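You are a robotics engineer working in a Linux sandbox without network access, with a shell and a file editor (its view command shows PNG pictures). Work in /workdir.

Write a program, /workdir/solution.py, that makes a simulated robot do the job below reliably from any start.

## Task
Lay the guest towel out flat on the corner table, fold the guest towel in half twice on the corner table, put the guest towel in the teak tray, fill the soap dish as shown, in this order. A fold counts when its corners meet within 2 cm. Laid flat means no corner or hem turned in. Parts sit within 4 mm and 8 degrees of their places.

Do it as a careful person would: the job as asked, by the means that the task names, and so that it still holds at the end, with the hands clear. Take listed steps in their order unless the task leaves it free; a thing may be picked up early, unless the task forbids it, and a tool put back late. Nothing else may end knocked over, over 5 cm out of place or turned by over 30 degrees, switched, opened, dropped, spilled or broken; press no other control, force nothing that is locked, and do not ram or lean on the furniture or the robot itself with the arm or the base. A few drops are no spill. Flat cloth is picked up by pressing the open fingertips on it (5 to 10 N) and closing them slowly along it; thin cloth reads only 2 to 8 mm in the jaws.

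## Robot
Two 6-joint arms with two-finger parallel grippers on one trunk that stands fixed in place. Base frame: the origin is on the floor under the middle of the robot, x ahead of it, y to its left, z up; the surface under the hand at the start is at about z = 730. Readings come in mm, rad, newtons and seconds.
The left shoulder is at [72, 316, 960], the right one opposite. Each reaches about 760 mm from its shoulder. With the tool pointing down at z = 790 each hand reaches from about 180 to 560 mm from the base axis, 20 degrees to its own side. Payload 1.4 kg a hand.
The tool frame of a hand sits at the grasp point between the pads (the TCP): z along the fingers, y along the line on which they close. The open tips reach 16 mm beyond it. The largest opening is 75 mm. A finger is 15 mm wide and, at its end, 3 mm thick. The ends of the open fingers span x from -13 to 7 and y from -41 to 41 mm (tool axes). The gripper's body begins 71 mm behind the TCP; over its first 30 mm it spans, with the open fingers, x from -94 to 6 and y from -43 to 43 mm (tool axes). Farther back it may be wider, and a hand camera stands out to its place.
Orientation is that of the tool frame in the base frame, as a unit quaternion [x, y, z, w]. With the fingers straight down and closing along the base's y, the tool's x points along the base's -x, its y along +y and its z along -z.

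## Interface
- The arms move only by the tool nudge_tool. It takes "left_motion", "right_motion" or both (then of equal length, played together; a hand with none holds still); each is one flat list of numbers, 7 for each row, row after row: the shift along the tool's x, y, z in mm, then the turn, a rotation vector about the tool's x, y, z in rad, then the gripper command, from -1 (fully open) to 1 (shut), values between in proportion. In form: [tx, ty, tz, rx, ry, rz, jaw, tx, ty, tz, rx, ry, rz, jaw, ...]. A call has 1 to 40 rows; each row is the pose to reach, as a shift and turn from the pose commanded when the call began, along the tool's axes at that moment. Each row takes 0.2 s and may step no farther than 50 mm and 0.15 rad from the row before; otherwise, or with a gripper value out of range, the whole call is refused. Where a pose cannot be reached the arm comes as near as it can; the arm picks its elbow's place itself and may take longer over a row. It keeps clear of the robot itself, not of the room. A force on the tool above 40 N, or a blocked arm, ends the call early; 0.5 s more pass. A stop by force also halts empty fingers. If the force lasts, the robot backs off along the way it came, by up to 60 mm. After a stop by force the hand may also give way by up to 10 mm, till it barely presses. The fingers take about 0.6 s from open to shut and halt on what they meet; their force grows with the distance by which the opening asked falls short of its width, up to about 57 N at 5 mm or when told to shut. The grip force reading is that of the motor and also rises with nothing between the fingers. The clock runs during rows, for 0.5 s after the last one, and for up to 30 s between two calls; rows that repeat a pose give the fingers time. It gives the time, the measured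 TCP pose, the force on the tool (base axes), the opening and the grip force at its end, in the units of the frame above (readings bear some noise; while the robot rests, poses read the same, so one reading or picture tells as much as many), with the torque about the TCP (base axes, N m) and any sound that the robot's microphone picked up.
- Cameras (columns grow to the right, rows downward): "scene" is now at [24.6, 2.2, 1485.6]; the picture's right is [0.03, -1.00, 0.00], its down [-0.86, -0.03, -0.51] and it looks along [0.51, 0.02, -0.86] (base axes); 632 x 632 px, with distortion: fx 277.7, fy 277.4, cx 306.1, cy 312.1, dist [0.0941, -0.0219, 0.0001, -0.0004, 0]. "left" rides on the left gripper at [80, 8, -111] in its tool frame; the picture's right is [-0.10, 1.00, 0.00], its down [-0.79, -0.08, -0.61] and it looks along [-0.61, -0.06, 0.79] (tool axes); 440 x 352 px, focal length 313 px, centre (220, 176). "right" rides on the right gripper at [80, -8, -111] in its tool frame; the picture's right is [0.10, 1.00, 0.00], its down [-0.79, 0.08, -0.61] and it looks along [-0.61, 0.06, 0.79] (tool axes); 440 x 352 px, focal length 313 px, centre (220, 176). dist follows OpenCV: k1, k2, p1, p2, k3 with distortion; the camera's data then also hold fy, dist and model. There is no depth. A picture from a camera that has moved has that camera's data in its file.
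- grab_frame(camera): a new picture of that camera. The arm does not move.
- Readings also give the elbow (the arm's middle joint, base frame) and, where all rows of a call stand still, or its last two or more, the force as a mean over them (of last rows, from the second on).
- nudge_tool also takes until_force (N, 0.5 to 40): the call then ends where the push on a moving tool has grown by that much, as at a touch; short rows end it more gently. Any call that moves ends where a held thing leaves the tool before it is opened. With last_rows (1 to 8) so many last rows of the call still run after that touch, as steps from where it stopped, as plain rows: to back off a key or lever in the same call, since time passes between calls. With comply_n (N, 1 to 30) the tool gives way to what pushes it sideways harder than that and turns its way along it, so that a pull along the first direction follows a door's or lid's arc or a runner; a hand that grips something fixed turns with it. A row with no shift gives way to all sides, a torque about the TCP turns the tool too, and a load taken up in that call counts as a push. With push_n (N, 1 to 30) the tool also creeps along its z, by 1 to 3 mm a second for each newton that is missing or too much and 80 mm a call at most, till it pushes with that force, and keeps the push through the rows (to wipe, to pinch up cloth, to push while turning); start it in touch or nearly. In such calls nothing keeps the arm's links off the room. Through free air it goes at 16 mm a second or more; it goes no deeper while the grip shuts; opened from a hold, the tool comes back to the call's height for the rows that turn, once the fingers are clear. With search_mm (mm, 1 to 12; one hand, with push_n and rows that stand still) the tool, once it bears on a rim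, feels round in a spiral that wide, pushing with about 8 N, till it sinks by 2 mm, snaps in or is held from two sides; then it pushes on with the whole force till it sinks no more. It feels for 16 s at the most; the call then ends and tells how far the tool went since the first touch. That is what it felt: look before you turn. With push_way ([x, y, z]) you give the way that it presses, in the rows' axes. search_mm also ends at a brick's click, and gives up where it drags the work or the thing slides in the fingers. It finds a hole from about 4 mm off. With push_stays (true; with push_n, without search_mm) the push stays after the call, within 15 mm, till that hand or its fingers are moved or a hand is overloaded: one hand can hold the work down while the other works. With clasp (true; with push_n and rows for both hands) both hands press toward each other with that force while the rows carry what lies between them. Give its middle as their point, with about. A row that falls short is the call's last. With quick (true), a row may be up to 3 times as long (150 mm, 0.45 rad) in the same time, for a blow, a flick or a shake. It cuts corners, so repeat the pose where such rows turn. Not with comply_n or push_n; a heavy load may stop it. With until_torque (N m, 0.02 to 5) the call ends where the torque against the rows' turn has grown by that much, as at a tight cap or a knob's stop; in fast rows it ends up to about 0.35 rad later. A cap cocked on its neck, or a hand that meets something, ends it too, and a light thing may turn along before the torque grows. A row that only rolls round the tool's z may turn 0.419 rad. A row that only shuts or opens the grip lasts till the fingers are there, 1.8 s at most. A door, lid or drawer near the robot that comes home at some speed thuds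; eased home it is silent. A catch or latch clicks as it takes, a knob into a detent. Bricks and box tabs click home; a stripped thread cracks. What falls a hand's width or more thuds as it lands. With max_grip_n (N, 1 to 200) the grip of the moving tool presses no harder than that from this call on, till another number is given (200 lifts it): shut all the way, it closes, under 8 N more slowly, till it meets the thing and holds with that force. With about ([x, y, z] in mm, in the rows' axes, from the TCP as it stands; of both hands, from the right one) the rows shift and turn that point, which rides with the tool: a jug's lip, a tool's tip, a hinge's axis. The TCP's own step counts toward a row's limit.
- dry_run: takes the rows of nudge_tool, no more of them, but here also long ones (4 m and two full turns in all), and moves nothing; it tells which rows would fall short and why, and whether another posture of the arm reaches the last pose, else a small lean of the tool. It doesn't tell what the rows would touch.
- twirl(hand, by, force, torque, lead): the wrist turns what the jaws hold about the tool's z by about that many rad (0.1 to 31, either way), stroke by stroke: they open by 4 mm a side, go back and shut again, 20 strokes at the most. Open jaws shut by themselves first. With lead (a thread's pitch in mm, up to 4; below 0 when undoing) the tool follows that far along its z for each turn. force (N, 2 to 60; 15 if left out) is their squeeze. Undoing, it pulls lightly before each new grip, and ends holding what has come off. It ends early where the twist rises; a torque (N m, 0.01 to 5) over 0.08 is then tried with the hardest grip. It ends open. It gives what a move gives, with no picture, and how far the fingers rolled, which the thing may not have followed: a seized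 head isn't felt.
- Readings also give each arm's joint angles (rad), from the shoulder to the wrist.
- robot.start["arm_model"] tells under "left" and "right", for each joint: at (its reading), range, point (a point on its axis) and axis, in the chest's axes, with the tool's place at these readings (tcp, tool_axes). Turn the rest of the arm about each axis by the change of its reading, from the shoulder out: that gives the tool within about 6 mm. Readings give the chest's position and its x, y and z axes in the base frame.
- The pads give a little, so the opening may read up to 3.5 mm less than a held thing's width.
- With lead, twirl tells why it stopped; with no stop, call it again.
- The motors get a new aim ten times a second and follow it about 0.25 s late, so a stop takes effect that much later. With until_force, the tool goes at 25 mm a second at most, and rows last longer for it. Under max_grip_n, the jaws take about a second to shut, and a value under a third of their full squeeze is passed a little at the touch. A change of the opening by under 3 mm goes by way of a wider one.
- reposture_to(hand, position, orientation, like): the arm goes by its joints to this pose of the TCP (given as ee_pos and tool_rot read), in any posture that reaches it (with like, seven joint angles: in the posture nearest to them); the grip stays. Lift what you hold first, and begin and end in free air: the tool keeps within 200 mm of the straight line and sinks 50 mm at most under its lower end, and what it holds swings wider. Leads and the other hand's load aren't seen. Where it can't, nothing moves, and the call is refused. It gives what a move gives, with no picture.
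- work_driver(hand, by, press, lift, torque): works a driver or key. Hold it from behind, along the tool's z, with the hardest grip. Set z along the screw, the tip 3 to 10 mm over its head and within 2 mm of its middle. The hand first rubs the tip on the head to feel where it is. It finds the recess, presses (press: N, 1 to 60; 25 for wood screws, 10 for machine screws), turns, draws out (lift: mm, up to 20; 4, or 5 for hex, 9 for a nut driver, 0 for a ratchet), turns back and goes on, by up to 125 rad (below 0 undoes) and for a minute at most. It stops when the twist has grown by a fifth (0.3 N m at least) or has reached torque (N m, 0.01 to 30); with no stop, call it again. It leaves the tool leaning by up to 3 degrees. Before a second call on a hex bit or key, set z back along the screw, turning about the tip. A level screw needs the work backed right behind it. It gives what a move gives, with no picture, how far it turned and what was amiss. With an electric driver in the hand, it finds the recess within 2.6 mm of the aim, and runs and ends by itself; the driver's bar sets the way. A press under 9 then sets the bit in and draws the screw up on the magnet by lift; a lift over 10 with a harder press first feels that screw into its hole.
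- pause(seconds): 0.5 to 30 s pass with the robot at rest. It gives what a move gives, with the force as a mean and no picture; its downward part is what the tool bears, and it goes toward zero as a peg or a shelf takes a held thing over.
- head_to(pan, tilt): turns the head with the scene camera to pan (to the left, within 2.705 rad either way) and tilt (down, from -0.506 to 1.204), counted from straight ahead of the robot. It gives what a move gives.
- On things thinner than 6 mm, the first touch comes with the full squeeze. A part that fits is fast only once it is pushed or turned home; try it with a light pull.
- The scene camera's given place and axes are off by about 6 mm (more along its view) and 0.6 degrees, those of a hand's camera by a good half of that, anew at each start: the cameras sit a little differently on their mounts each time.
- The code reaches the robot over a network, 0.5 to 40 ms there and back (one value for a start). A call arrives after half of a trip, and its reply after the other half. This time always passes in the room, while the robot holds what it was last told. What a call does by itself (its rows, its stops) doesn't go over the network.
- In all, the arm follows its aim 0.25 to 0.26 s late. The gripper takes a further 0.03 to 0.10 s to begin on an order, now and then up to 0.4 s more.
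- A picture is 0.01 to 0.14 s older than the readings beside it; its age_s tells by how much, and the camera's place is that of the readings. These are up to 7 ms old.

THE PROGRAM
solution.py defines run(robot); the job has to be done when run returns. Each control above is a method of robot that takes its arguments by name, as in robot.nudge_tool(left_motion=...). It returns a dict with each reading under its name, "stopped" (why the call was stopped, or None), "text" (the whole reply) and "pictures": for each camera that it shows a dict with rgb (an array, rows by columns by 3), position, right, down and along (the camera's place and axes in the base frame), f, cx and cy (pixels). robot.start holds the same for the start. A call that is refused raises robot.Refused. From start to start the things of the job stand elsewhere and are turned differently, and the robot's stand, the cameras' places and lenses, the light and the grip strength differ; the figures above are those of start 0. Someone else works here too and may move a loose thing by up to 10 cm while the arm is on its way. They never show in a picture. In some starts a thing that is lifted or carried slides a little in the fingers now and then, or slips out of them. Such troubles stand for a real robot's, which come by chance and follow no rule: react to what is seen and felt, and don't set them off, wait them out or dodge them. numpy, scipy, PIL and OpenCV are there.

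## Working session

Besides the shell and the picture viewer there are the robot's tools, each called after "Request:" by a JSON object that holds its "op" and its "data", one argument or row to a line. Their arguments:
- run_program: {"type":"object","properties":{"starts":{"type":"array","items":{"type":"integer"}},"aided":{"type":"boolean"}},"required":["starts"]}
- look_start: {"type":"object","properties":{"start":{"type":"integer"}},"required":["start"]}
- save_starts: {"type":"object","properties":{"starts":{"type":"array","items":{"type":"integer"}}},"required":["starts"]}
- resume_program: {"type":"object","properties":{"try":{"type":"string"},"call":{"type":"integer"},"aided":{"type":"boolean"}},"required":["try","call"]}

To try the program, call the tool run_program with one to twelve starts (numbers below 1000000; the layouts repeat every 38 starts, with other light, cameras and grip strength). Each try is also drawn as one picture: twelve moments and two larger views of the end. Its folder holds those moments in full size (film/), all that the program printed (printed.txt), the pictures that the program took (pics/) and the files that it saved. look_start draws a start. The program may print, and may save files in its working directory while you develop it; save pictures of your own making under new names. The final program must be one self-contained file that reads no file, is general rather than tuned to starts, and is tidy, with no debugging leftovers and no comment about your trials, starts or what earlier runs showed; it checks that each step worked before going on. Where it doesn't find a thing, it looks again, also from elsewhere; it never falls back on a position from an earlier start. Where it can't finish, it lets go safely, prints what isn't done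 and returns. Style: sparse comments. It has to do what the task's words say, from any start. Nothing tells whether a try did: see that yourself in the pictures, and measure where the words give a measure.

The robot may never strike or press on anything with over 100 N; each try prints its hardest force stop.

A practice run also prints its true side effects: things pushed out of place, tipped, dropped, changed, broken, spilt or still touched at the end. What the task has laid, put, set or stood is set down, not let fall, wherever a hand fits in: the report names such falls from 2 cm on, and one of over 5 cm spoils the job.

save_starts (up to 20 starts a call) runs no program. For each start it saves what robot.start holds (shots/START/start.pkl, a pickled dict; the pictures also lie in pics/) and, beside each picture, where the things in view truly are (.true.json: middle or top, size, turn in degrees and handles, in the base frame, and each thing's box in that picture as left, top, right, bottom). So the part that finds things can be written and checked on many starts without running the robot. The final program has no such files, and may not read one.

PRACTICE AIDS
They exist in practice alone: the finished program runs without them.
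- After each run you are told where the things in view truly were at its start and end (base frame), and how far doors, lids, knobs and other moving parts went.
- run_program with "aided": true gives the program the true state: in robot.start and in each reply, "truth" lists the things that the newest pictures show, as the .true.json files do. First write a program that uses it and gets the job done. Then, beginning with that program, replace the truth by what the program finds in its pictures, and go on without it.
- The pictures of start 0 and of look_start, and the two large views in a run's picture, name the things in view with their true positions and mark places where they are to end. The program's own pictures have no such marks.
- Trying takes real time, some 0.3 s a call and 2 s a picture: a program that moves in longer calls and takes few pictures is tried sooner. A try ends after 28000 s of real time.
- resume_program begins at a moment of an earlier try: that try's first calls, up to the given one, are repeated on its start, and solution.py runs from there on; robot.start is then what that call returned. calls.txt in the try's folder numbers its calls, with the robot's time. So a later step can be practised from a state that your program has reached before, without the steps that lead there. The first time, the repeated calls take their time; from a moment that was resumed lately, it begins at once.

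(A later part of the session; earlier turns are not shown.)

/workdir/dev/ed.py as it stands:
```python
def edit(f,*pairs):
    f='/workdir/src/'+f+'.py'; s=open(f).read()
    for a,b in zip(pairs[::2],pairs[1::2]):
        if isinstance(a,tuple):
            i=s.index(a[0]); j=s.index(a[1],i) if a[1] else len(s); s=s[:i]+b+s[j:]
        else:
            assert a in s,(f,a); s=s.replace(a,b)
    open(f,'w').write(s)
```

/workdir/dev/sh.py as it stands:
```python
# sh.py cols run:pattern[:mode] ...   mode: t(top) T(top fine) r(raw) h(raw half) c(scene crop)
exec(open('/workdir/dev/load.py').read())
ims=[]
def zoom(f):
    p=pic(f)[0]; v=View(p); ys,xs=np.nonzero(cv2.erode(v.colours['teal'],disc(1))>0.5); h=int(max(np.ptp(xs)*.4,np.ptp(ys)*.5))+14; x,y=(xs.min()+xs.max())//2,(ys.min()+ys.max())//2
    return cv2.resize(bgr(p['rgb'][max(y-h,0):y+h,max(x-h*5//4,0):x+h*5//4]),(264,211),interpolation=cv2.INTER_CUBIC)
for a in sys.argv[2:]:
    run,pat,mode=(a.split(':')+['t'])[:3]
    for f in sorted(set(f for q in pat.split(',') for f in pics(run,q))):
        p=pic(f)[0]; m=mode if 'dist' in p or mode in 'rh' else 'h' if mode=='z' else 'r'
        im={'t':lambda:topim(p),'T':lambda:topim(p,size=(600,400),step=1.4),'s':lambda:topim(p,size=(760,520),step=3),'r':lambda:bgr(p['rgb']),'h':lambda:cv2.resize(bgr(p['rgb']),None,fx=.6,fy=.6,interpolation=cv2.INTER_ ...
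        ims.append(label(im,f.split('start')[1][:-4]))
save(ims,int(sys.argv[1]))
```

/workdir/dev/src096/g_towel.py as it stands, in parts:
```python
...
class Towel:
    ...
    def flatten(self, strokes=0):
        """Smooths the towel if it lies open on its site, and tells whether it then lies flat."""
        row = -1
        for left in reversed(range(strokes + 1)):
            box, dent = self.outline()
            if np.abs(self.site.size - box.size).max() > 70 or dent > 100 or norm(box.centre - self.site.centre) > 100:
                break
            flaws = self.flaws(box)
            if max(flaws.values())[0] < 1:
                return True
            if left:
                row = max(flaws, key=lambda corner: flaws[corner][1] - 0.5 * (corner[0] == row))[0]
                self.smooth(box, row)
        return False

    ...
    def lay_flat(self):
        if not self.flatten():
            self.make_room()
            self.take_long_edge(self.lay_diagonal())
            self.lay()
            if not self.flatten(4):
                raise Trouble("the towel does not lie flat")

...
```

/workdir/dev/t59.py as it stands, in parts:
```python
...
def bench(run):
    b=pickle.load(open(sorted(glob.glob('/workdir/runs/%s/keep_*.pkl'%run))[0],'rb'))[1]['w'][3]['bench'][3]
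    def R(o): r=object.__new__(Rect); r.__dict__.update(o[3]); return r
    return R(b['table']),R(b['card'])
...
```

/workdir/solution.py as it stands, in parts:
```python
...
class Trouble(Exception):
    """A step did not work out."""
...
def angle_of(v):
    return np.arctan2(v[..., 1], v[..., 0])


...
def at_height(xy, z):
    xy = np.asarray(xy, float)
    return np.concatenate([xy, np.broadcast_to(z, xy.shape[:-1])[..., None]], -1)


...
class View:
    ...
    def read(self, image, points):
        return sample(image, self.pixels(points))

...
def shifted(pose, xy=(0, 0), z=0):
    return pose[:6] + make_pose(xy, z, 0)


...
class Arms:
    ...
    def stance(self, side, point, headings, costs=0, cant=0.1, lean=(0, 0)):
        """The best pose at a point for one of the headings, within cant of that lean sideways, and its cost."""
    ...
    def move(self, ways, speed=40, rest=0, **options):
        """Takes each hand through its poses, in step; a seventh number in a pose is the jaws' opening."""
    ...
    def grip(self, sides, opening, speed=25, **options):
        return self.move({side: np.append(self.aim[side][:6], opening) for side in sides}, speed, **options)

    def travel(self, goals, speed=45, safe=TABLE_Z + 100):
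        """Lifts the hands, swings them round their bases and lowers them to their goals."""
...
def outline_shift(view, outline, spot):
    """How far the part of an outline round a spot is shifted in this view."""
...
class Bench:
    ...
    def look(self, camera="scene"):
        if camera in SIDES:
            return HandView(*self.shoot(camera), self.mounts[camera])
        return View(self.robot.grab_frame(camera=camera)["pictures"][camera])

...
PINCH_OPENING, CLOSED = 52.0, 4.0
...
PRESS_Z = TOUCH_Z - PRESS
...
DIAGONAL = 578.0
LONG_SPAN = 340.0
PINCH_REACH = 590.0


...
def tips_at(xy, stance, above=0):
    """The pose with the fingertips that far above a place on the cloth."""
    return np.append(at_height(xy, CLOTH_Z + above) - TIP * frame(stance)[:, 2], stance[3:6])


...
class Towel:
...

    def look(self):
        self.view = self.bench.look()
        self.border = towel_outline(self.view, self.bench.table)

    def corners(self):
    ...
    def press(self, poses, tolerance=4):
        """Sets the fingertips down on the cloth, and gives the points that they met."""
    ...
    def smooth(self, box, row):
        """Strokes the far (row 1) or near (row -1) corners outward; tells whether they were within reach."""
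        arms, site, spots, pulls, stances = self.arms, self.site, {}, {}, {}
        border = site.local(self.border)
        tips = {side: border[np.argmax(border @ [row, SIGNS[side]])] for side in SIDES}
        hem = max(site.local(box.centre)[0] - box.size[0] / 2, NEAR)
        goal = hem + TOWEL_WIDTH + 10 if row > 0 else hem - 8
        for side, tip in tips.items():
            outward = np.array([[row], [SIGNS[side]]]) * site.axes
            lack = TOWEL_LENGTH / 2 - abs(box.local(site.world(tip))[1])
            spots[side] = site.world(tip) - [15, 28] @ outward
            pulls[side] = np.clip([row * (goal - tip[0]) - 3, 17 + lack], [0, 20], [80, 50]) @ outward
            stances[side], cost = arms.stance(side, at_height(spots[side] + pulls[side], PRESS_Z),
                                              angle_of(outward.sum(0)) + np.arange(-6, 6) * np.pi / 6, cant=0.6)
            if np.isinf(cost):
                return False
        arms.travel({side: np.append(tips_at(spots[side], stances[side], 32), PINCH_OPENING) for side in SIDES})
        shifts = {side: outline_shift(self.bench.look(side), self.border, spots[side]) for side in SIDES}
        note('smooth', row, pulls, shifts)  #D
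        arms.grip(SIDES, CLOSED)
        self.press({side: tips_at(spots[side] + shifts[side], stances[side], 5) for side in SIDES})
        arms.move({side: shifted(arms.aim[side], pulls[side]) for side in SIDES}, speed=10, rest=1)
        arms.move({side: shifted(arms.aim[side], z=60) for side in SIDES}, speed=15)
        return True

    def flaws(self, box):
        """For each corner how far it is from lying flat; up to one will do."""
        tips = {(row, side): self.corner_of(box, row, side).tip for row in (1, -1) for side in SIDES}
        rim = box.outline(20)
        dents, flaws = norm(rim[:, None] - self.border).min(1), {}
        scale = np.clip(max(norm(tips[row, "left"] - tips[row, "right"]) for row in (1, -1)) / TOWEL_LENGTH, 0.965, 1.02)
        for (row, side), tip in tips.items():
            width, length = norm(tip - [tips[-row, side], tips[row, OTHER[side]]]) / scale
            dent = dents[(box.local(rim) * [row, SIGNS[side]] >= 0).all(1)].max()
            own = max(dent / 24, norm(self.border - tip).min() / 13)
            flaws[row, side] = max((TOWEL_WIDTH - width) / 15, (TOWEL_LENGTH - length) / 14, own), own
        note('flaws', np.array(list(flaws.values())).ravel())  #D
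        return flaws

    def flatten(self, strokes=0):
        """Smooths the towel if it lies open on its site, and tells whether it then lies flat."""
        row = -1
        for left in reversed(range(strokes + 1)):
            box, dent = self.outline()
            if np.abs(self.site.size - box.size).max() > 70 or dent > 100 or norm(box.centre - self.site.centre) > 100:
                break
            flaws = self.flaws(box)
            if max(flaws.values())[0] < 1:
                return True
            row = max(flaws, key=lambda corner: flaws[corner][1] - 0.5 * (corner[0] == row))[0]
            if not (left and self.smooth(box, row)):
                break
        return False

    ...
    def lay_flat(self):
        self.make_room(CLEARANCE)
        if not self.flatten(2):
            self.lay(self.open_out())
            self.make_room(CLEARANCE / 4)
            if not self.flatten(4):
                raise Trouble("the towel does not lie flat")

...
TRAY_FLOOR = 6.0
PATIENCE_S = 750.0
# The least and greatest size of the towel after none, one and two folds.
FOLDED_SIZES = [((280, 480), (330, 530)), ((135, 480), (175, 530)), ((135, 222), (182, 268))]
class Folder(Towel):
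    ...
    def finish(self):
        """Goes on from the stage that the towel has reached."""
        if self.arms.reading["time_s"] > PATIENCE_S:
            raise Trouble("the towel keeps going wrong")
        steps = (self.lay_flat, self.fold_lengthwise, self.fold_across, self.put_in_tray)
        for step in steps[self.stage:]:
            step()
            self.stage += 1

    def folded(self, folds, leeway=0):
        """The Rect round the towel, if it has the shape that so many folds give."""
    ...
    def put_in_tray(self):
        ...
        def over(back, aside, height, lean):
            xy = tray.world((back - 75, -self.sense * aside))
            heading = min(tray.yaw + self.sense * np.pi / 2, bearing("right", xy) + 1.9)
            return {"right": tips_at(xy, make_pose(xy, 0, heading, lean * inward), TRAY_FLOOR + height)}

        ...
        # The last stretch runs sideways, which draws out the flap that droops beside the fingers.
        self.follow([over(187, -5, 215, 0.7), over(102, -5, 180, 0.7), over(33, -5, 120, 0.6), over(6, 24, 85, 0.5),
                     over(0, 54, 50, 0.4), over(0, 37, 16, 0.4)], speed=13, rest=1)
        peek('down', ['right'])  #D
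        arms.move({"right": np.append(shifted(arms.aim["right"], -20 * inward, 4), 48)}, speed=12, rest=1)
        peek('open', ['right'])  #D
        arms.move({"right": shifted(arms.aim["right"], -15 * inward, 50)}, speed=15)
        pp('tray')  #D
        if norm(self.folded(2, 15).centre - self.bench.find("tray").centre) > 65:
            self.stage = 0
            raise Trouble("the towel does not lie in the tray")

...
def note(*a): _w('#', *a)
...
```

Request:
{"op": "run_program", "data": {
  "starts": [131,135,137,139,162,164]
}}

```text
start 131: the program ran to its end; ended at 1027 s after 603 calls; force stops 0; side effects: none; picture: runs/097_start131/film.png
truly, at the start (base frame, mm): guest towel middle [376.0, 196.0, 753.0], its own corners [[378.0, 302.0, 733.0], [349.0, 139.0, 733.0], [409.0, 27.0, 733.0], [420.0, 320.0, 733.0]], 23% lying open; corner table top [495.0, 80.0, 730.0], turned -90.0 degrees; vanity tray top [439.0, -254.0, 736.0], turned -74.0 degrees; soap drainer middle [289.0, 532.0, 741.0], turned 136.0 degrees; soap bar middle [341.0, 408.0, 740.0], turned -4.0 degrees; dish lid middle [541.0, 511.0, 756.0], turned -94.0 degrees; soap dish middle [432.0, 470.0, 738.0], turned -90.0 degrees; teak tray middle [439.0, -254.0, 744.0], turned -74.0 degrees
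truly, at the end (base frame, mm): guest towel middle [420.0, -261.0, 749.0], its own corners [[350.0, -380.0, 741.0], [345.0, -373.0, 749.0], [362.0, -372.0, 757.0], [359.0, -372.0, 739.0]], 25% lying open; corner table top [495.0, 80.0, 730.0], turned -90.0 degrees; vanity tray top [438.0, -253.0, 736.0], turned -73.0 degrees; dish lid middle [412.0, 466.0, 773.0], turned 90.0 degrees
swap
swap
! towel does not lie flat
! towel does not lie flat
drainer 
bar 
! lid is not in the fingers
lid 
calls 603 sim 1026.6 real 3070

start 135: the program ran to its end; ended at 794 s after 431 calls; force stops 0; side effects: none; picture: runs/097_start135/film.png
truly, at the start (base frame, mm): guest towel middle [343.0, -119.0, 753.0], its own corners [[365.0, -15.0, 733.0], [303.0, -168.0, 733.0], [340.0, -292.0, 733.0], [422.0, -10.0, 733.0]], 24% lying open; corner table top [445.0, -120.0, 730.0], turned -90.0 degrees; vanity tray top [378.0, -411.0, 736.0], turned -83.0 degrees; soap drainer middle [229.0, 205.0, 741.0], turned -122.0 degrees; soap bar middle [375.0, 122.0, 740.0], turned -1.0 degrees; dish lid middle [484.0, 373.0, 756.0], turned 101.0 degrees; soap dish middle [382.0, 270.0, 738.0], turned -90.0 degrees; teak tray middle [378.0, -411.0, 744.0], turned -83.0 degrees
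truly, at the end (base frame, mm): guest towel middle [343.0, -193.0, 733.0], its own corners [[221.0, 72.0, 733.0], [212.0, -398.0, 733.0], [465.0, -454.0, 733.0], [513.0, 40.0, 733.0]], 100% lying open; corner table top [445.0, -120.0, 730.0], turned -90.0 degrees; vanity tray top [379.0, -570.0, 736.0], turned -90.0 degrees; soap drainer middle [229.0, 205.0, 741.0], turned -122.0 degrees; soap bar middle [361.0, 156.0, 740.0], turned 1.0 degrees; dish lid middle [484.0, 373.0, 756.0], turned 101.0 degrees
! towel does not lie flat
! towel does not lie flat
swap
swap
! towel does not lie flat
Stopped, as the towel does not lie flat. Not done: lay the towel flat, fold it once, fold it again, put it in the tray, put the tray back, fill the soap dish.
calls 431 sim 793.9 real 2619

start 137: the program ran to its end; ended at 645 s after 434 calls; force stops 0; side effects: none; picture: runs/097_start137/film.png
truly, at the start (base frame, mm): guest towel middle [424.0, 111.0, 753.0], its own corners [[471.0, 207.0, 733.0], [375.0, 71.0, 733.0], [380.0, -52.0, 733.0], [516.0, 204.0, 733.0]], 24% lying open; corner table top [545.0, 80.0, 730.0], turned -90.0 degrees; soap drainer middle [385.0, 325.0, 741.0], turned -13.0 degrees; soap bar middle [276.0, 402.0, 740.0], turned 74.0 degrees; dish lid middle [574.0, 371.0, 756.0], turned -98.0 degrees; soap dish middle [482.0, 470.0, 738.0], turned -90.0 degrees
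truly, at the end (base frame, mm): guest towel middle [529.0, -310.0, 749.0], its own corners [[411.0, -373.0, 744.0], [404.0, -366.0, 747.0], [410.0, -376.0, 753.0], [420.0, -378.0, 739.0]], 25% lying open; corner table top [545.0, 80.0, 730.0], turned -90.0 degrees; vanity tray top [527.0, -300.0, 736.0], turned -99.0 degrees; dish lid middle [486.0, 468.0, 773.0], turned 89.0 degrees
! drainer is not where it wa
drainer 
! bar has tipped in the fing
! bar does not sit in its pl
bar 
lid 
calls 434 sim 645.2 real 1691

start 139: the program ran to its end; ended at 1129 s after 629 calls; force stops 2, the hardest at 40 N; side effects: none; picture: runs/097_start139/film.png
truly, at the start (base frame, mm): guest towel middle [436.0, 102.0, 753.0], its own corners [[485.0, 196.0, 733.0], [386.0, 62.0, 733.0], [380.0, -64.0, 733.0], [536.0, 188.0, 733.0]], 23% lying open; corner table top [495.0, 30.0, 730.0], turned -90.0 degrees; vanity tray top [450.0, -325.0, 736.0], turned -112.0 degrees; soap drainer middle [321.0, 520.0, 741.0], turned 65.0 degrees; soap bar middle [294.0, 379.0, 740.0], turned 132.0 degrees; dish lid middle [526.0, 464.0, 756.0], turned -100.0 degrees; soap dish middle [432.0, 420.0, 738.0], turned -90.0 degrees; teak tray middle [450.0, -325.0, 744.0], turned -112.0 degrees
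truly, at the end (base frame, mm): guest towel middle [464.0, -330.0, 750.0], its own corners [[471.0, -444.0, 739.0], [324.0, -369.0, 748.0], [321.0, -357.0, 739.0], [333.0, -379.0, 739.0]], 28% lying open; corner table top [495.0, 30.0, 730.0], turned -90.0 degrees; vanity tray top [453.0, -329.0, 736.0], turned -111.0 degrees; dish lid middle [431.0, 420.0, 773.0], turned 90.0 degrees
! towel does not lie flat
! towel is not in the finger
! towel does not lie flat
short
swap
empty
swap
drainer 
bar 
lid 
calls 629 sim 1129.1 real 3620

start 162: the program ran to its end; ended at 502 s after 303 calls; force stops 0; side effects: none; picture: runs/097_start162/film.png
truly, at the start (base frame, mm): guest towel middle [429.0, 26.0, 752.0], its own corners [[458.0, 129.0, 733.0], [386.0, -21.0, 733.0], [411.0, -149.0, 733.0], [513.0, 133.0, 733.0]], 24% lying open; corner table top [495.0, -70.0, 730.0], turned -90.0 degrees; vanity tray top [441.0, -382.0, 736.0], turned -101.0 degrees; soap drainer middle [322.0, 196.0, 741.0], turned 147.0 degrees; soap bar middle [271.0, 344.0, 740.0], turned 172.0 degrees; dish lid middle [524.0, 268.0, 756.0], turned -99.0 degrees; soap dish middle [432.0, 320.0, 738.0], turned -90.0 degrees
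truly, at the end (base frame, mm): guest towel middle [404.0, -395.0, 752.0], its own corners [[296.0, -452.0, 739.0], [297.0, -455.0, 745.0], [295.0, -454.0, 750.0], [316.0, -457.0, 739.0]], 24% lying open; corner table top [495.0, -70.0, 730.0], turned -90.0 degrees; vanity tray top [439.0, -377.0, 736.0], turned -100.0 degrees; dish lid middle [427.0, 321.0, 773.0], turned 91.0 degrees
drainer 
bar 
lid 
calls 303 sim 501.5 real 1532

start 164: the program ran to its end; ended at 1071 s after 612 calls; force stops 0; side effects: none; picture: runs/097_start164/film.png
truly, at the start (base frame, mm): guest towel middle [380.0, -90.0, 753.0], its own corners [[438.0, -1.0, 733.0], [327.0, -125.0, 733.0], [308.0, -249.0, 733.0], [484.0, -9.0, 733.0]], 23% lying open; corner table top [495.0, -170.0, 730.0], turned -90.0 degrees; vanity tray top [411.0, -462.0, 736.0], turned -97.0 degrees; soap drainer middle [274.0, 104.0, 741.0], turned -107.0 degrees; soap bar middle [363.0, 331.0, 740.0], turned 3.0 degrees; dish lid middle [530.0, 250.0, 756.0], turned -90.0 degrees; soap dish middle [432.0, 220.0, 738.0], turned -90.0 degrees; leaflet middle [677.0, 129.0, 863.0], turned -90.0 degrees; teak tray middle [411.0, -462.0, 744.0], turned -97.0 degrees
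truly, at the end (base frame, mm): guest towel middle [389.0, -443.0, 748.0], its own corners [[306.0, -345.0, 739.0], [298.0, -340.0, 763.0], [293.0, -343.0, 751.0], [294.0, -342.0, 744.0]], 25% lying open; corner table top [495.0, -170.0, 730.0], turned -90.0 degrees; vanity tray top [410.0, -455.0, 736.0], turned -95.0 degrees; dish lid middle [432.0, 221.0, 773.0], turned -91.0 degrees
! towel does not lie flat
! towel is not in the finger
! towel does not lie flat
swap
swap
! drainer is not in the fing
drainer 
bar 
lid 
calls 612 sim 1070.8 real 3256
```

```bash
cd /workdir; for s in 131 135 139 164; do echo == $s; awk '/^# stretch/{s=1.5*$4-0.5*$3; n=1; next} /pic /{if(n)printf "# SPAN %d\n", s; n=0} {print}' runs/097_start$s/log.txt | grep -a -E '^# (outline|TROUBLE|flaws|smooth|EMPTY|sheen|drag|slant|SPAN)|_s$|force' | sed -e 's/^[0-9]* pic p//' -e 's/  */ /g' -e 's/smooth \(-*1\).*/smooth \1/' -e 's/outline \[[^]]*\]//' | cut -c1-90 | tr '\n' ';' | sed 's/;# /; /g'; echo; done
```

```text
== 131
001_s;002_s;009_s;010_s;  15.91 [157.4 299.5] dent 56.25;012_s;013_s;  16.18 [157.8 299.4] dent 56.54;014_s;016_s; SPAN 449;018_s; slant 550.97 -1;019_s; SPAN 434;021_s; slant 562.34 -1;022_s; SPAN 532;024_s; slant 640.47 -1;025_s; SPAN 406;027_s;028_s;  0.36 [302.7 481.1] dent 48.55;029_s;  0.35 [302.8 480.6] dent 48.27; flaws [1.6 0.8 3.9 1. 0.9 0.9 3.9 2. ]; smooth -1;032_s;  -4.3 [288.1 490.6] dent 34.58; flaws [1.7 0.4 4. 0.8 0.5 0.5 4. 1.4]; smooth -1;035_s;  -4.72 [288.2 491. ] dent 34.33; flaws [1.5 0.5 3.8 0.8 0.5 0.5 3.8 1.4]; smooth -1;038_s;  -4.13 [288.3 489.4] dent 31.05; flaws [1.5 0.4 3.5 0.7 0.5 0.5 3.5 1.3]; smooth -1;041_s;  -3.43 [289.3 490.3] dent 32.48; flaws [1.5 0.5 3.4 0.7 0.5 0.5 3.4 1.4]; TROUBLE the towel does not lie flat;042_s;043_s;  -3.43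 [289.3 490.3] dent 32.51;044_s;  -3.43 [289.3 490.3] dent 32.52; flaws [1.6 0.5 3.4 0.7 0.5 0.5 3.4 1.4]; smooth -1;047_s;  -2.89 [287.9 490.2] dent 30.54; flaws [1.6 0.5 3.5 0.7 0.4 0.4 3.5 1.3]; smooth -1;050_s;  -2.72 [290. 489.4] dent 31.83; flaws [1.5 0.6 3.3 0.7 0.5 0.5 3.3 1.3];051_s;053_s; SPAN 544;055_s; slant 629.07 -1;056_s; SPAN 421;058_s;059_s;  -2.79 [296.6 485. ] dent 22.52;060_s;  -2.79 [296.6 485. ] dent 22.53; flaws [0.5 0.5 0.6 0.6 0.6 0.6 1. 1. ]; TROUBLE the towel does not lie flat;061_s;062_s;  -2.79 [296.6 485.1] dent 22.99;063_s;  -2.64 [295.9 485.6] dent 22.78; flaws [0.7 0.5 0.8 0.6 0.7 0.7 1. 1. ];064_s;066_s; SPAN 502;068_s; slant 610.76 -1;069_s; SPAN 418;071_s;072_s;  -1.39 [294.4 484.7] dent 32.6;073_s;  -1.39 [294.4 484.8] dent 32.6; flaws [0.5 0.5 1.8 0.5 0.5 0.5 1.8 1.4]; smooth -1;076_s;  -2.09 [290.7 489.1] dent 9.33; flaws [0.5 0.5 0.5 0.5 0.5 0.5 0.4 0.4];077_s;  -2.08 [290.6 488.5] dent 9.47;080_s; sheen 0.02 [-1.3 3.5];081_s;  -2.74 [146.1 494.2] dent 11.28; drag 1 253.46 0.45;083_s;085_s;  -4.65 [159. 241.2] dent 14.84;086_s;089_s;  16.74 [236. 160.9] dent 26.29;090_s;092_s;093_s;104_s;113_s; TROUBLE the lid is not in the fingers;118_s;122_s;
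== 135
001_s;002_s;009_s;010_s;  3.62 [161.7 303.1] dent 50.58;012_s;016_s;017_s;  3.62 [161.7 303.1] dent 49.43;018_s;020_s; SPAN 519;022_s; slant 602.03 -1;023_s; SPAN 409;025_s;026_s;  -0.78 [301.9 490.1] dent 23.97;027_s;  -0.78 [302. 490.1] dent 24.06; flaws [1.2 1. 1.2 1. 1. 1. 0.5 0.5]; TROUBLE the towel does not lie flat;028_s;029_s;  -0.78 [302. 490.2] dent 24.06;030_s;  -0.77 [302. 490.1] dent 24.02; flaws [1.3 0.9 1.3 1. 1. 1. 0.5 0.5];031_s;033_s; SPAN 516;035_s; slant 599.8 -1;036_s; SPAN 407;038_s;039_s;  -0.56 [299.8 484.7] dent 43.19;040_s;  -0.56 [299.9 485. ] dent 43.28; flaws [2.1 0.7 0.7 0.7 3. 1.7 3. 1.8]; smooth -1;043_s;  -3.73 [293.3 498.4] dent 38.4; flaws [0.6 0.6 3. 0.5 0.6 0.5 3. 1.6]; smooth -1;046_s;  -4.29 [293.6 500.4] dent 35.47; flaws [0.8 0.6 3. 0.5 0.8 0.5 3. 1.5]; smooth -1;049_s;  -4.91 [293.5 501. ] dent 36.43; flaws [0.7 0.6 2.9 0.5 0.7 0.5 2.9 1.5]; smooth -1;052_s;  -5.38 [292.6 502.3] dent 34.77; flaws [0.8 0.6 2.5 0.4 0.8 0.5 2.5 1.4]; TROUBLE the towel does not lie flat;053_s;054_s;  -5.38 [292.4 502.3] dent 34.48;055_s;  -5.39 [292.5 502.1] dent 34.63; flaws [0.9 0.6 2.5 0.5 0.9 0.5 2.5 1.4]; smooth -1;058_s;  -6.18 [294.8 500. ] dent 37.93; flaws [0.7 0.6 3. 0.5 0.7 0.5 3. 1.6]; smooth -1;061_s;  -6.22 [294.8 501.2] dent 38.94; flaws [0.6 0.6 3.1 0.4 0.5 0.5 3.1 1.6];062_s;064_s; SPAN 461;066_s; slant 572.72 -1;067_s; SPAN 406;069_s; slant 562.44 -1;070_s; SPAN 458;072_s; slant 587.18 -1;073_s; SPAN 365;075_s;076_s;  1.58 [301.4 492.3] dent 43.66;077_s;  1.58 [301.4 492.3] dent 42.42; flaws [1.6 0.8 2.9 0.9 0.9 0.9 2.9 1.8]; smooth -1;080_s;  -3.9 [294.4 500.5] dent 34.55; flaws [0.8 0.6 2.6 0.5 0.5 0.5 2.6 1.4]; smooth -1;083_s;  -3.26 [295.9 500.7] dent 32.94; flaws [0.7 0.5 2.6 0.5 0.6 0.6 2.6 1.4]; smooth -1;086_s;  -3.84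 [294.5 501. ] dent 30.73; flaws [0.8 0.5 2.5 0.5 0.6 0.5 2.5 1.3]; smooth -1;089_s;  -4.43 [294.3 501.1] dent 27.3; flaws [0.6 0.6 1.5 0.4 0.5 0.5 1.5 1.2]; TROUBLE the towel does not lie flat;
== 139
001_s;002_s;009_s;010_s;  -12.18 [160.6 311.8] dent 57.86;012_s;013_s;  -11.9 [160.5 311.7] dent 57.74;014_s;016_s; SPAN 532;018_s; slant 619.39 -1;019_s; SPAN 433;021_s;022_s;  0.64 [298. 502.] dent 26.08;023_s;  0.64 [298. 502.] dent 26.08; flaws [2.6 1.1 0.6 0.6 2.6 0.7 0.5 0.5]; smooth 1;026_s;  0.64 [296. 506.] dent 28.59; flaws [3. 1.2 0.7 0.7 3. 0.6 0.7 0.7]; smooth -1;029_s;  0.26 [298.2 502.5] dent 34.39; flaws [2.7 1.4 0.6 0.6 2.7 0.5 0.5 0.5]; smooth 1;032_s;  0.64 [296. 506.] dent 32.36; flaws [2.8 1.3 0.6 0.6 2.8 0.5 0.6 0.6]; smooth 1;126 t239 l n4 [529.3 206.2 752.4] [-14 35 -5] F [ 0 0 -1] g 4.2 r n4 [ 542.6 -226.5 754. ];129 t242 l n6 [526.6 204.2 754. ] [-16 35 6] F [-1 0 2] g 4.2 r n6 [ 541.3 -227.2 750.4] [;035_s;  0.64 [296. 506.] dent 32.4; flaws [2.6 1.3 0.5 0.5 2.6 0.5 0.6 0.6]; TROUBLE the towel does not lie flat;036_s;037_s;  0.64 [296. 506.] dent 32.41;038_s;  0.64 [296. 506.] dent 32.41; flaws [2.7 1.4 0.6 0.6 2.7 0.5 0.6 0.6]; smooth 1;041_s;  -4.4 [297.9 504.1] dent 33.38; flaws [3.3 1.4 0.7 0.7 3.3 0.6 0.6 0.5];042_s;044_s; SPAN 540;046_s; slant 626.06 -1;047_s; TROUBLE the towel is not in the fingers; SPAN 433;049_s;050_s;  -9.79 [160.7 324.8] dent 75.33;051_s;  -9.79 [160.7 324.8] dent 75.41;052_s;054_s; SPAN 509;056_s; slant 591.69 -1;057_s; SPAN 418;059_s;060_s;  0.64 [201.9 495.3] dent 123.16;061_s;  0.64 [202. 495.7] dent 123.61; TROUBLE the towel does not lie flat;062_s;063_s;  0.64 [201.9 495.7] dent 123.55;064_s;  0.64 [201.9 495.7] dent 123.55;065_s;067_s; SPAN 507;069_s; slant 590.45 -1;070_s; SPAN 225;072_s; SPAN 341;074_s; slant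 407.72 1;075_s; EMPTY; SPAN 486;078_s; slant 562.08 1;079_s; SPAN 535;081_s; slant 612.84 1;082_s; SPAN 445;084_s;085_s;  1.99 [301.5 500.7] dent 21.25;086_s;  1.99 [301.4 500.9] dent 21.35; flaws [1. 0.5 0.6 0.6 1. 0.9 0.6 0.6];087_s;  1.99 [301.5 500.7] dent 21.22;090_s; sheen 0.02 [-0.7 -0. ];091_s;  3.99 [154.7 506.9] dent 9.95; drag 1 257.79 0.6;093_s;095_s;  5.65 [168.4 246.3] dent 14.25;096_s;099_s;  9.88 [250.6 194.7] dent 48.04;100_s;102_s;103_s;115_s;126_s;
== 164
001_s;002_s;009_s;010_s;  -18.36 [152.5 305.8] dent 47.41;012_s;016_s;017_s;  -18.15 [152.3 305.7] dent 48.15;018_s;020_s; SPAN 500;022_s; slant 597.83 -1;023_s; SPAN 430;025_s;026_s;  -1.03 [299.3 494. ] dent 24.22;027_s;  -1.03 [299.6 494. ] dent 24.21; flaws [0.6 0.6 2.6 0.9 0.5 0.5 2.6 1. ]; TROUBLE the towel does not lie flat;028_s;029_s;  -1.04 [299.5 493.9] dent 24.03;030_s;  -1.03 [299.4 494. ] dent 24.23; flaws [0.6 0.6 2.5 0.9 0.5 0.5 2.5 1. ];031_s;033_s; SPAN 518;035_s; slant 601.35 -1;036_s; TROUBLE the towel is not in the fingers;038_s;039_s;  -0.5 [164. 357.2] dent 65.92;040_s;  -0.5 [164. 357.2] dent 65.89;041_s;043_s; SPAN 507;045_s; slant 592.99 1;046_s; SPAN 417;048_s;049_s;  -2.2 [292.8 479.6] dent 118.19;050_s;  -0.54 [293.6 477.6] dent 124.08; TROUBLE the towel does not lie flat;051_s;052_s;  -1.6 [292.6 480.1] dent 121.06;053_s;  -1.45 [293.1 479.7] dent 121.61;054_s;056_s; SPAN 485;058_s; slant 571.13 -1;059_s; SPAN 474;061_s; slant 576.9 1;062_s; SPAN 522;064_s; slant 620.07 1;065_s; SPAN 394;067_s;068_s;  -3.55 [303.1 492.6] dent 20.18;069_s;  -3.63 [302.7 492.9] dent 19.96; flaws [0.9 0.8 0.9 0.7 0.7 0.7 0.8 0.8];070_s;  -3.63 [302.7 493. ] dent 19.98;073_s; sheen 0.02 [3.8 7. ];074_s;  -3.17 [149.1 506.6] dent 9.69; drag -1 0.0 0.7;077_s;  -2.5 [153.4 233.4] dent 8.85;078_s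;081_s;  -13.67 [241.6 162.2] dent 20.79;082_s;084_s;085_s; TROUBLE the drainer is not in the fingers;089_s;098_s;114_s;118_s;
```

```bash
cd /workdir/dev; python3 sh.py 5 097_start131:029,032,034,041,060:T 097_start135:027,040,043,045,077:T 097_start139:023,026,061,095,099:T 097_start164:027,050:T 097_start139:098:T 097_start162:038,039,040:T; python3 - <<'E'
import cv2
im=cv2.imread('/workdir/v/s.png'); cv2.imwrite('/workdir/v/s.png',cv2.resize(im,None,fx=.8,fy=.8,interpolation=cv2.INTER_AREA))
E
sed -n '/p032_s/,/p035_s/p' ../runs/097_start131/log.txt | cut -c1-220; sed -n '/p032_s/,/p035_s/p' ../runs/097_start139/log.txt | cut -c1-300
```

```text
148 pic p032_s
# outline [381.7  25. ] -4.3 [288.1 490.6] dent 34.58
# flaws [1.7 0.4 4.  0.8 0.5 0.5 4.  1.4]
149 t297  l n24 [273.5 246.8 782.5] [-75  -3   0] F [0 1 2] g 52.2 r n24 [ 276.3 -180.2  782.3] [75  0  0] F [-1  0  2] g 52.2
150 pic p033_l
151 pic p034_r
# smooth -1 {'left': array([-26.2,  26.5]), 'right': array([-28.3, -24.5])} {'left': array([ 6, 15]), 'right': array([3, 9])}
152 t298  l n2 [272.5 247.5 781.5] [-75  -3   0] F [0 0 0] g 4.4 r n2 [ 275.1 -180.7  781.8] [75  0  0] F [0 0 0] g 4.4
153 t300  l n3 [279.1 260.3 771.3] [-75  -3   0] F [-2  1  0] g 4.4 r n3 [ 280.7 -173.   772.6] [75  0  0] F [-2 -1  1] g 4.4
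154 t301  l n3 [277.3 262.9 752.2] [-75  -3   0] F [0 0 0] g 4.4 r n3 [ 280.9 -173.2  752.2] [75  0  0] F [1 0 2] g 4.1
155 t302  l n1 [276.3 263.4 749.1] [-75  -3   0] F [-1  0  2] g 4.4 r n1 [ 280.4 -172.4  751. ] [75  1  0] F [ 1 -2  5] g 4.1
156 t303  l n1 [276.4 263.5 748. ] [-75  -3   0] F [ 1 -1  6] g 4.4 r n1 [ 280.7 -172.8  750.7] [75  1  0] F [0 1 6] g 4.1
157 t303  l n1 [276.3 263.1 747.9] [-75  -3   0] F [0 0 7] g 4.4 r n1 [ 280.7 -172.7  750.2] [75  1  0] F [1 1 8] g 4.1
158 t305  l n5 [272.  276.8 747. ] [-75   1  -3] F [ 1 -4  9] g 4.1 r n5 [ 276.6 -177.7  751. ] [76  6  4] F [2 3 7] g 4.1
159 t306  l n4 [247.6 288.3 801.4] [-75  -4  -1] F [-2  0 -2] g 4.4 r n4 [ 247.2 -199.6  802.3] [75  0  0] F [ 0  0 -1] g 4.1
160 t312  l n23 [ 333.6  486.6 1206.4] [34 68 46] F [ 0 -1  0] g 4.4 r n23 [ 389.9 -298.  1209.9] [ 0 88 -1] F [0 1 2] g 4.1
161 pic p035_s
120 pic p032_s
# outline [416.7  -3.8] 0.64 [296. 506.] dent 32.36
# flaws [2.8 1.3 0.6 0.6 2.8 0.5 0.6 0.6]
121 t235  l n21 [507.3 217.2 780.7] [-14  33  -4] F [-1 -1  1] g 51.8 r n21 [ 552.1 -227.3  785. ] [-74  -1   0] F [-6 -1  0] g 51.8
122 pic p033_l
123 pic p034_r
# smooth 1 {'left': array([42.6, 23.5]), 'right': array([ 14. , -19.8])} {'left': array([18, -9]), 'right': array([-3,  0])}
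124 t236  l n2 [506.8 215.5 779.7] [-14  33  -4] F [-2  1  2] g 4.2 r n2 [ 550.4 -226.9  781.4] [-74  -2   0] F [-3  0 -1] g 3.8
125 t237  l n3 [525.2 207.4 769.1] [-14  33  -5] F [0 1 1] g 4.2 r n3 [ 545.2 -225.1  767.6] [-74  -2   0] F [ 3  0 -2] g 3.8
126 t239  l n4 [529.3 206.2 752.4] [-14  35  -5] F [ 0  0 -1] g 4.2 r n4 [ 542.6 -226.5  754. ] [-74  -1   0] F [-1  0  1] g 3.8 !! stopped in row 4 (left hand): the force on the tool passed its limit at 40 N (the readings are from after the stop); the commanded pose is now the measured one ['stoppe
127 t240  l n3 [528.2 205.6 750.3] [-14  35  -5] F [-1  0  9] g 3.8 r n3 [ 542.5 -226.9  748.8] [-74   0   0] F [ 4 -1  4] g 3.8
128 t241  r n2 [ 542.2 -227.7  747.9] [-74   0   0] F [2 0 8] g 3.8
129 t242  l n6 [526.6 204.2 754. ] [-16  35   6] F [-1  0  2] g 4.2 r n6 [ 541.3 -227.2  750.4] [-74  -1   2] F [0 0 1] g 3.8 !! stopped in row 4 (left hand): the force on the tool passed its limit at 40 N (the readings are from after the stop); the commanded pose is now the measured one ['stopped i
130 t243  l n4 [526.5 205.4 807.9] [-16  36   6] F [-1  0 -1] g 4.2 r n4 [ 541.6 -226.5  802.7] [-74  -1   2] F [ 9  0 -1] g 3.8
131 t248  l n20 [ 330.7  487.  1203.2] [34 70 52] F [ 1  0 -1] g 4.2 r n20 [ 388.6 -296.7 1207.7] [ 1 85  0] F [ 0 -1  1] g 3.8
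132 t249 reposture_to l n0 [ 331.4  486.5 1210.6] [35 70 52] F [-1  0 -2] g 4.2
133 t250 reposture_to r n0 [ 390.3 -299.5 1208.9] [ 0 84  0] F [-1  0 -3] g 3.8
134 pic p035_s
```

View /workdir/v/s.png

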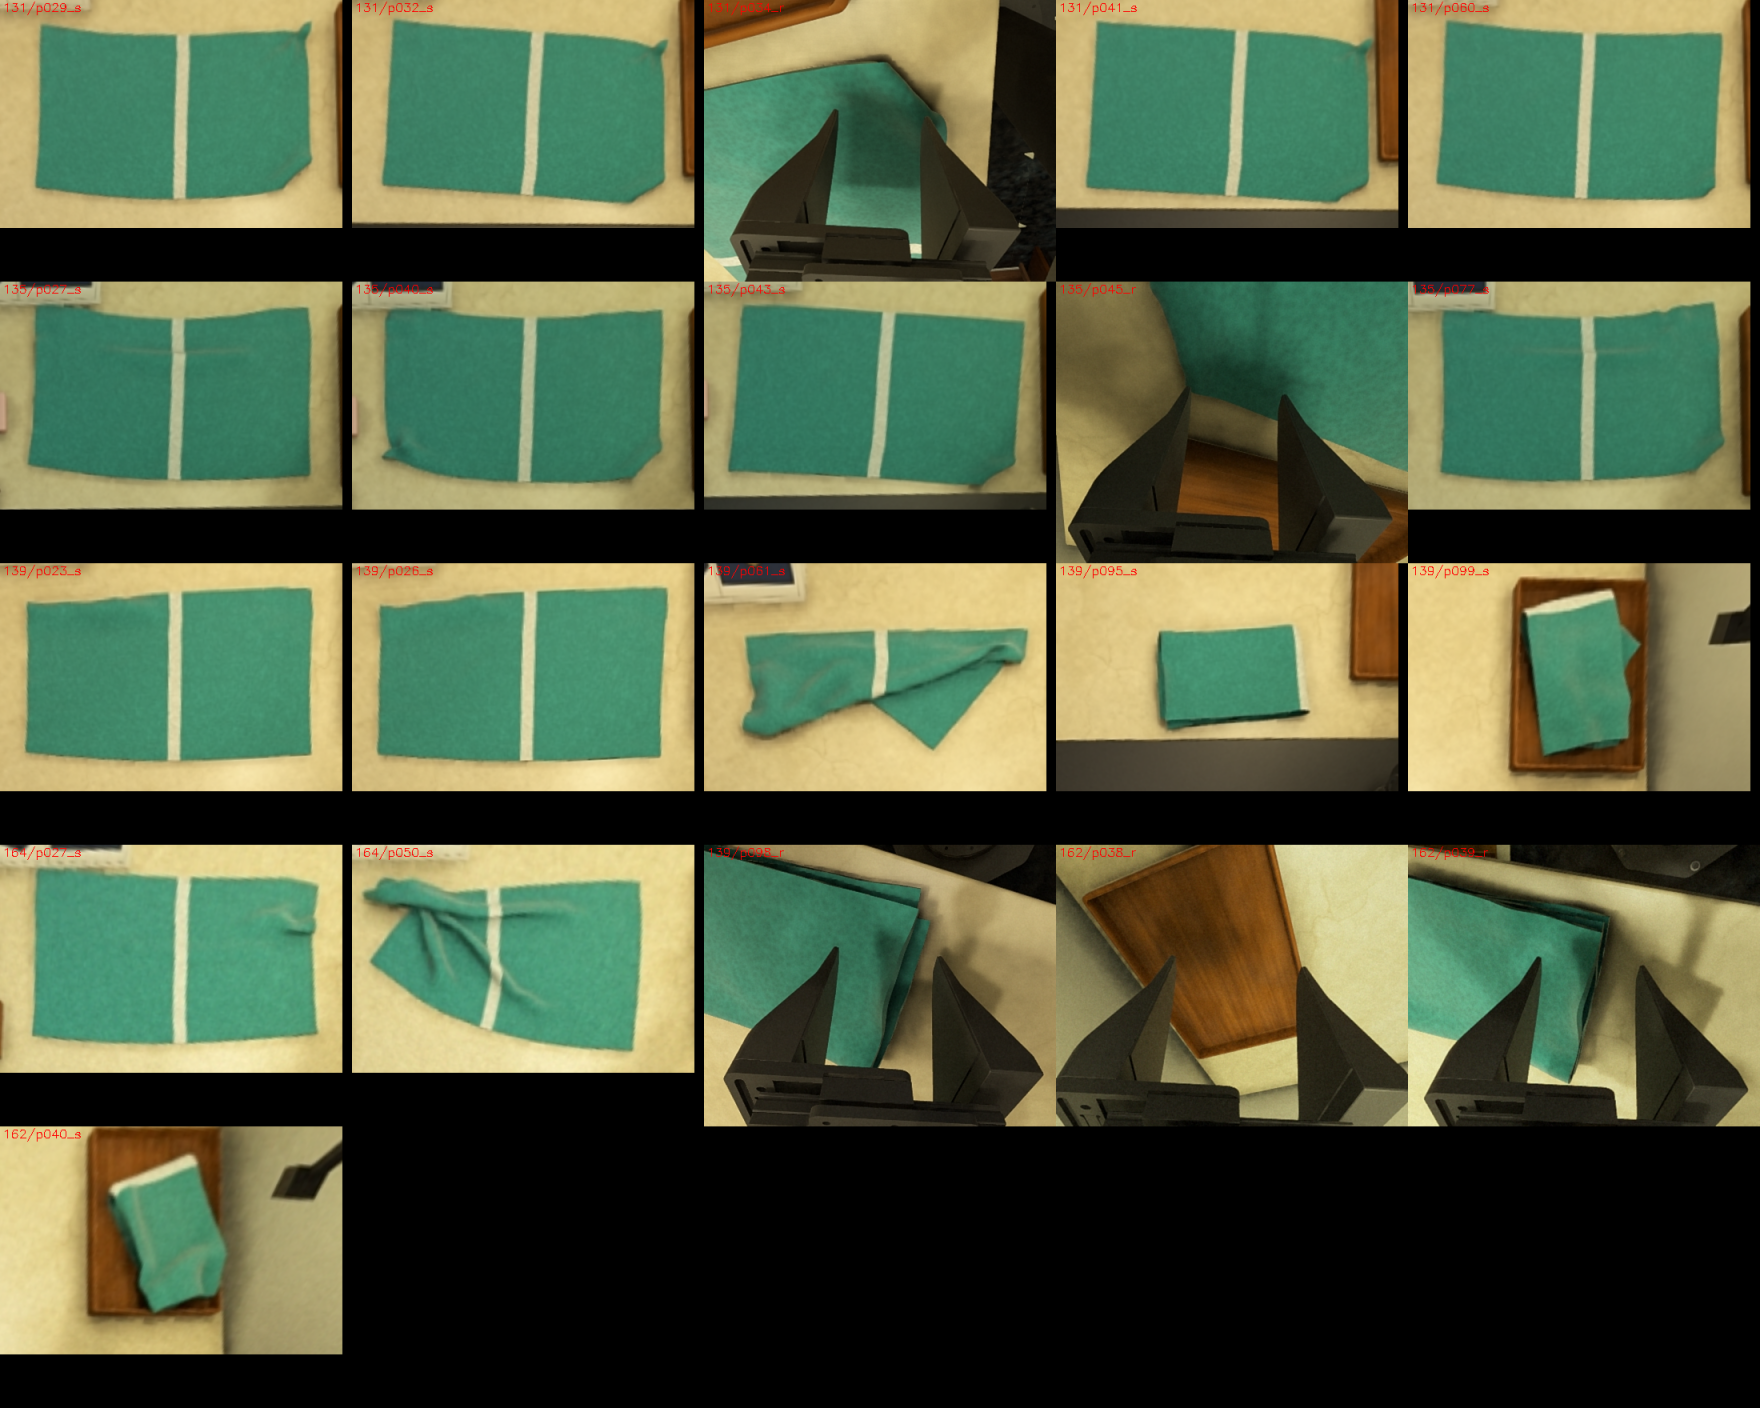

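```bash
cd /workdir; for f in runs/09[5-7]*/log.txt; do grep -a -B3 'keep tray' $f | grep -a outline | sed "s|^|${f:9:8} |; s/outline \[[^]]*\]//"; done
rm -rf dev/src097; cp -r src dev/src097; python3 - <<'E'
exec(open('dev/ed.py').read())
edit('g_towel',
'LONG_SPAN = 340.0\n', 'LONG_SPAN = 340.0\nPATIENCE_S = 480.0\n',
'''    def look(self):
''', '''    def look(self):
        if self.arms.reading["time_s"] > PATIENCE_S:
            raise Trouble("the towel has taken too long")
''',
'''"""Strokes the far (row 1) or near (row -1) corners outward; tells whether they were within reach."""''',
'''"""Strokes the far (row 1) or near (row -1) corners outward, as far as they are within reach."""''',
('            stances[side], cost = arms.stance(side, at_height(spots[side] + pulls', '    def flaws('), '''            stance, cost = arms.stance(side, at_height(spots[side] + pulls[side], PRESS_Z),
                                       angle_of(outward.sum(0)) + np.arange(-6, 6) * np.pi / 6, cant=0.6)
            if np.isfinite(cost):
                stances[side] = stance
        if not stances:
            return
        arms.travel({side: np.append(tips_at(spots[side], stances[side], 32), PINCH_OPENING) for side in stances})
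        shifts = {side: outline_shift(self.bench.look(side), self.border, spots[side]) for side in stances}
        note('smooth', row, pulls, shifts)  #D
        arms.grip(stances, CLOSED)
        self.press({side: tips_at(spots[side] + shifts[side], stances[side], 5) for side in stances})
        arms.move({side: shifted(arms.aim[side], pulls[side]) for side in stances}, speed=10, rest=1)
        arms.move({side: shifted(arms.aim[side], z=60) for side in stances}, speed=15)

''',
'''            row = max(flaws, key=lambda corner: flaws[corner][1] - 0.5 * (corner[0] == row))[0]
            if not (left and self.smooth(box, row)):
                break
''', '''            if left:
                row = max(flaws, key=lambda corner: flaws[corner][1] - 0.5 * (corner[0] == row))[0]
                self.smooth(box, row)
''',
'if not self.flatten(2):', 'if not self.flatten():')
edit('h_fold', 'PATIENCE_S = 750.0\n', '', '''        if self.arms.reading["time_s"] > PATIENCE_S:
            raise Trouble("the towel keeps going wrong")
''', '', 'back - 75', 'back - 68', 'self.folded(2, 15)', 'self.folded(2, 8)')
E
cat src/[a-z]_*.py | grep -v '#D$' > solution.py; python3 -m py_compile solution.py && echo ok
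grep -nE '\b(note|peek|keep|pp|rel|tw)\(|_G\b|_tb\b|print\(|open\(' solution.py
python3 - <<'E'
import ast,builtins,re,collections
s=open('/workdir/solution.py').read(); t=ast.parse(s)
defs=set(dir(builtins))
for n in ast.walk(t):
    if isinstance(n,(ast.FunctionDef,ast.ClassDef)): defs.add(n.name)
    elif isinstance(n,ast.Name) and isinstance(n.ctx,ast.Store): defs.add(n.id)
    elif isinstance(n,ast.arg): defs.add(n.arg)
    elif isinstance(n,ast.alias): defs.add(n.asname or n.name)
    elif isinstance(n,ast.ExceptHandler): defs.add(n.name)
print('undefined',{n.id for n in ast.walk(t) if isinstance(n,ast.Name)}-defs)
c=collections.Counter(re.findall(r'\w+',s)); print('unused',[d for d in defs-set(dir(builtins)) if d and c[d]==1])
for f in ast.walk(t):
    if isinstance(f,ast.FunctionDef):
        N=[n for n in ast.walk(f) if isinstance(n,ast.Name)]
        u={n.id for n in N if isinstance(n.ctx,ast.Store)}-{n.id for n in N if isinstance(n.ctx,ast.Load)}-{'_'}
        if u: print(f.name,u)
import symtable
g={x.get_name() for x in symtable.symtable(s,'s','exec').get_symbols() if x.is_assigned() or x.is_imported() or x.is_namespace()}|set(dir(builtins))
def w(tb):
    for x in tb.get_symbols():
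        if x.is_global() and x.get_name() not in g: print('missing',tb.get_name(),x.get_name())
    for k in tb.get_children(): w(k)
w(symtable.symtable(s,'s','exec'))
E
wc -l solution.py
```

```text
start103 #  10.9 [243.2 167.3] dent 19.61
start110 #  14.38 [237.6 161.4] dent 16.44
start77/ #  12.37 [245.2 167.9] dent 28.25
start83/ #  5.72 [238.2 167.7] dent 19.45
start87/ #  13.06 [241.7 166.1] dent 16.82
start98/ #  7.79 [238.5 162. ] dent 23.29
start116 #  -13.04 [267.8 171.6] dent 26.84
start123 #  -2.87 [251.2 170.1] dent 22.12
start131 #  16.74 [236.  160.9] dent 26.29
start137 #  11.16 [249.2 166.7] dent 19.44
start139 #  9.88 [250.6 194.7] dent 48.04
start162 #  18.9 [224.9 164.4] dent 33.86
start164 #  -13.67 [241.6 162.2] dent 20.79
ok
1832:        print(f"Stopped, as {trouble}. Not done: {', '.join(steps[done + (towel.stage if towel else 0):])}.")
undefined set()
unused []
1834 solution.py
```

```bash
cd /workdir; sed -i 's/^PATIENCE_S = 480.0/PATIENCE_S = 540.0/' src/g_towel.py; cat src/[a-z]_*.py | grep -v '#D$' > solution.py; python3 -m py_compile solution.py && grep -n PATIENCE solution.py; cp solution.py dev/final098.py
```

```text
1294:PATIENCE_S = 540.0
1324:        if self.arms.reading["time_s"] > PATIENCE_S:
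```

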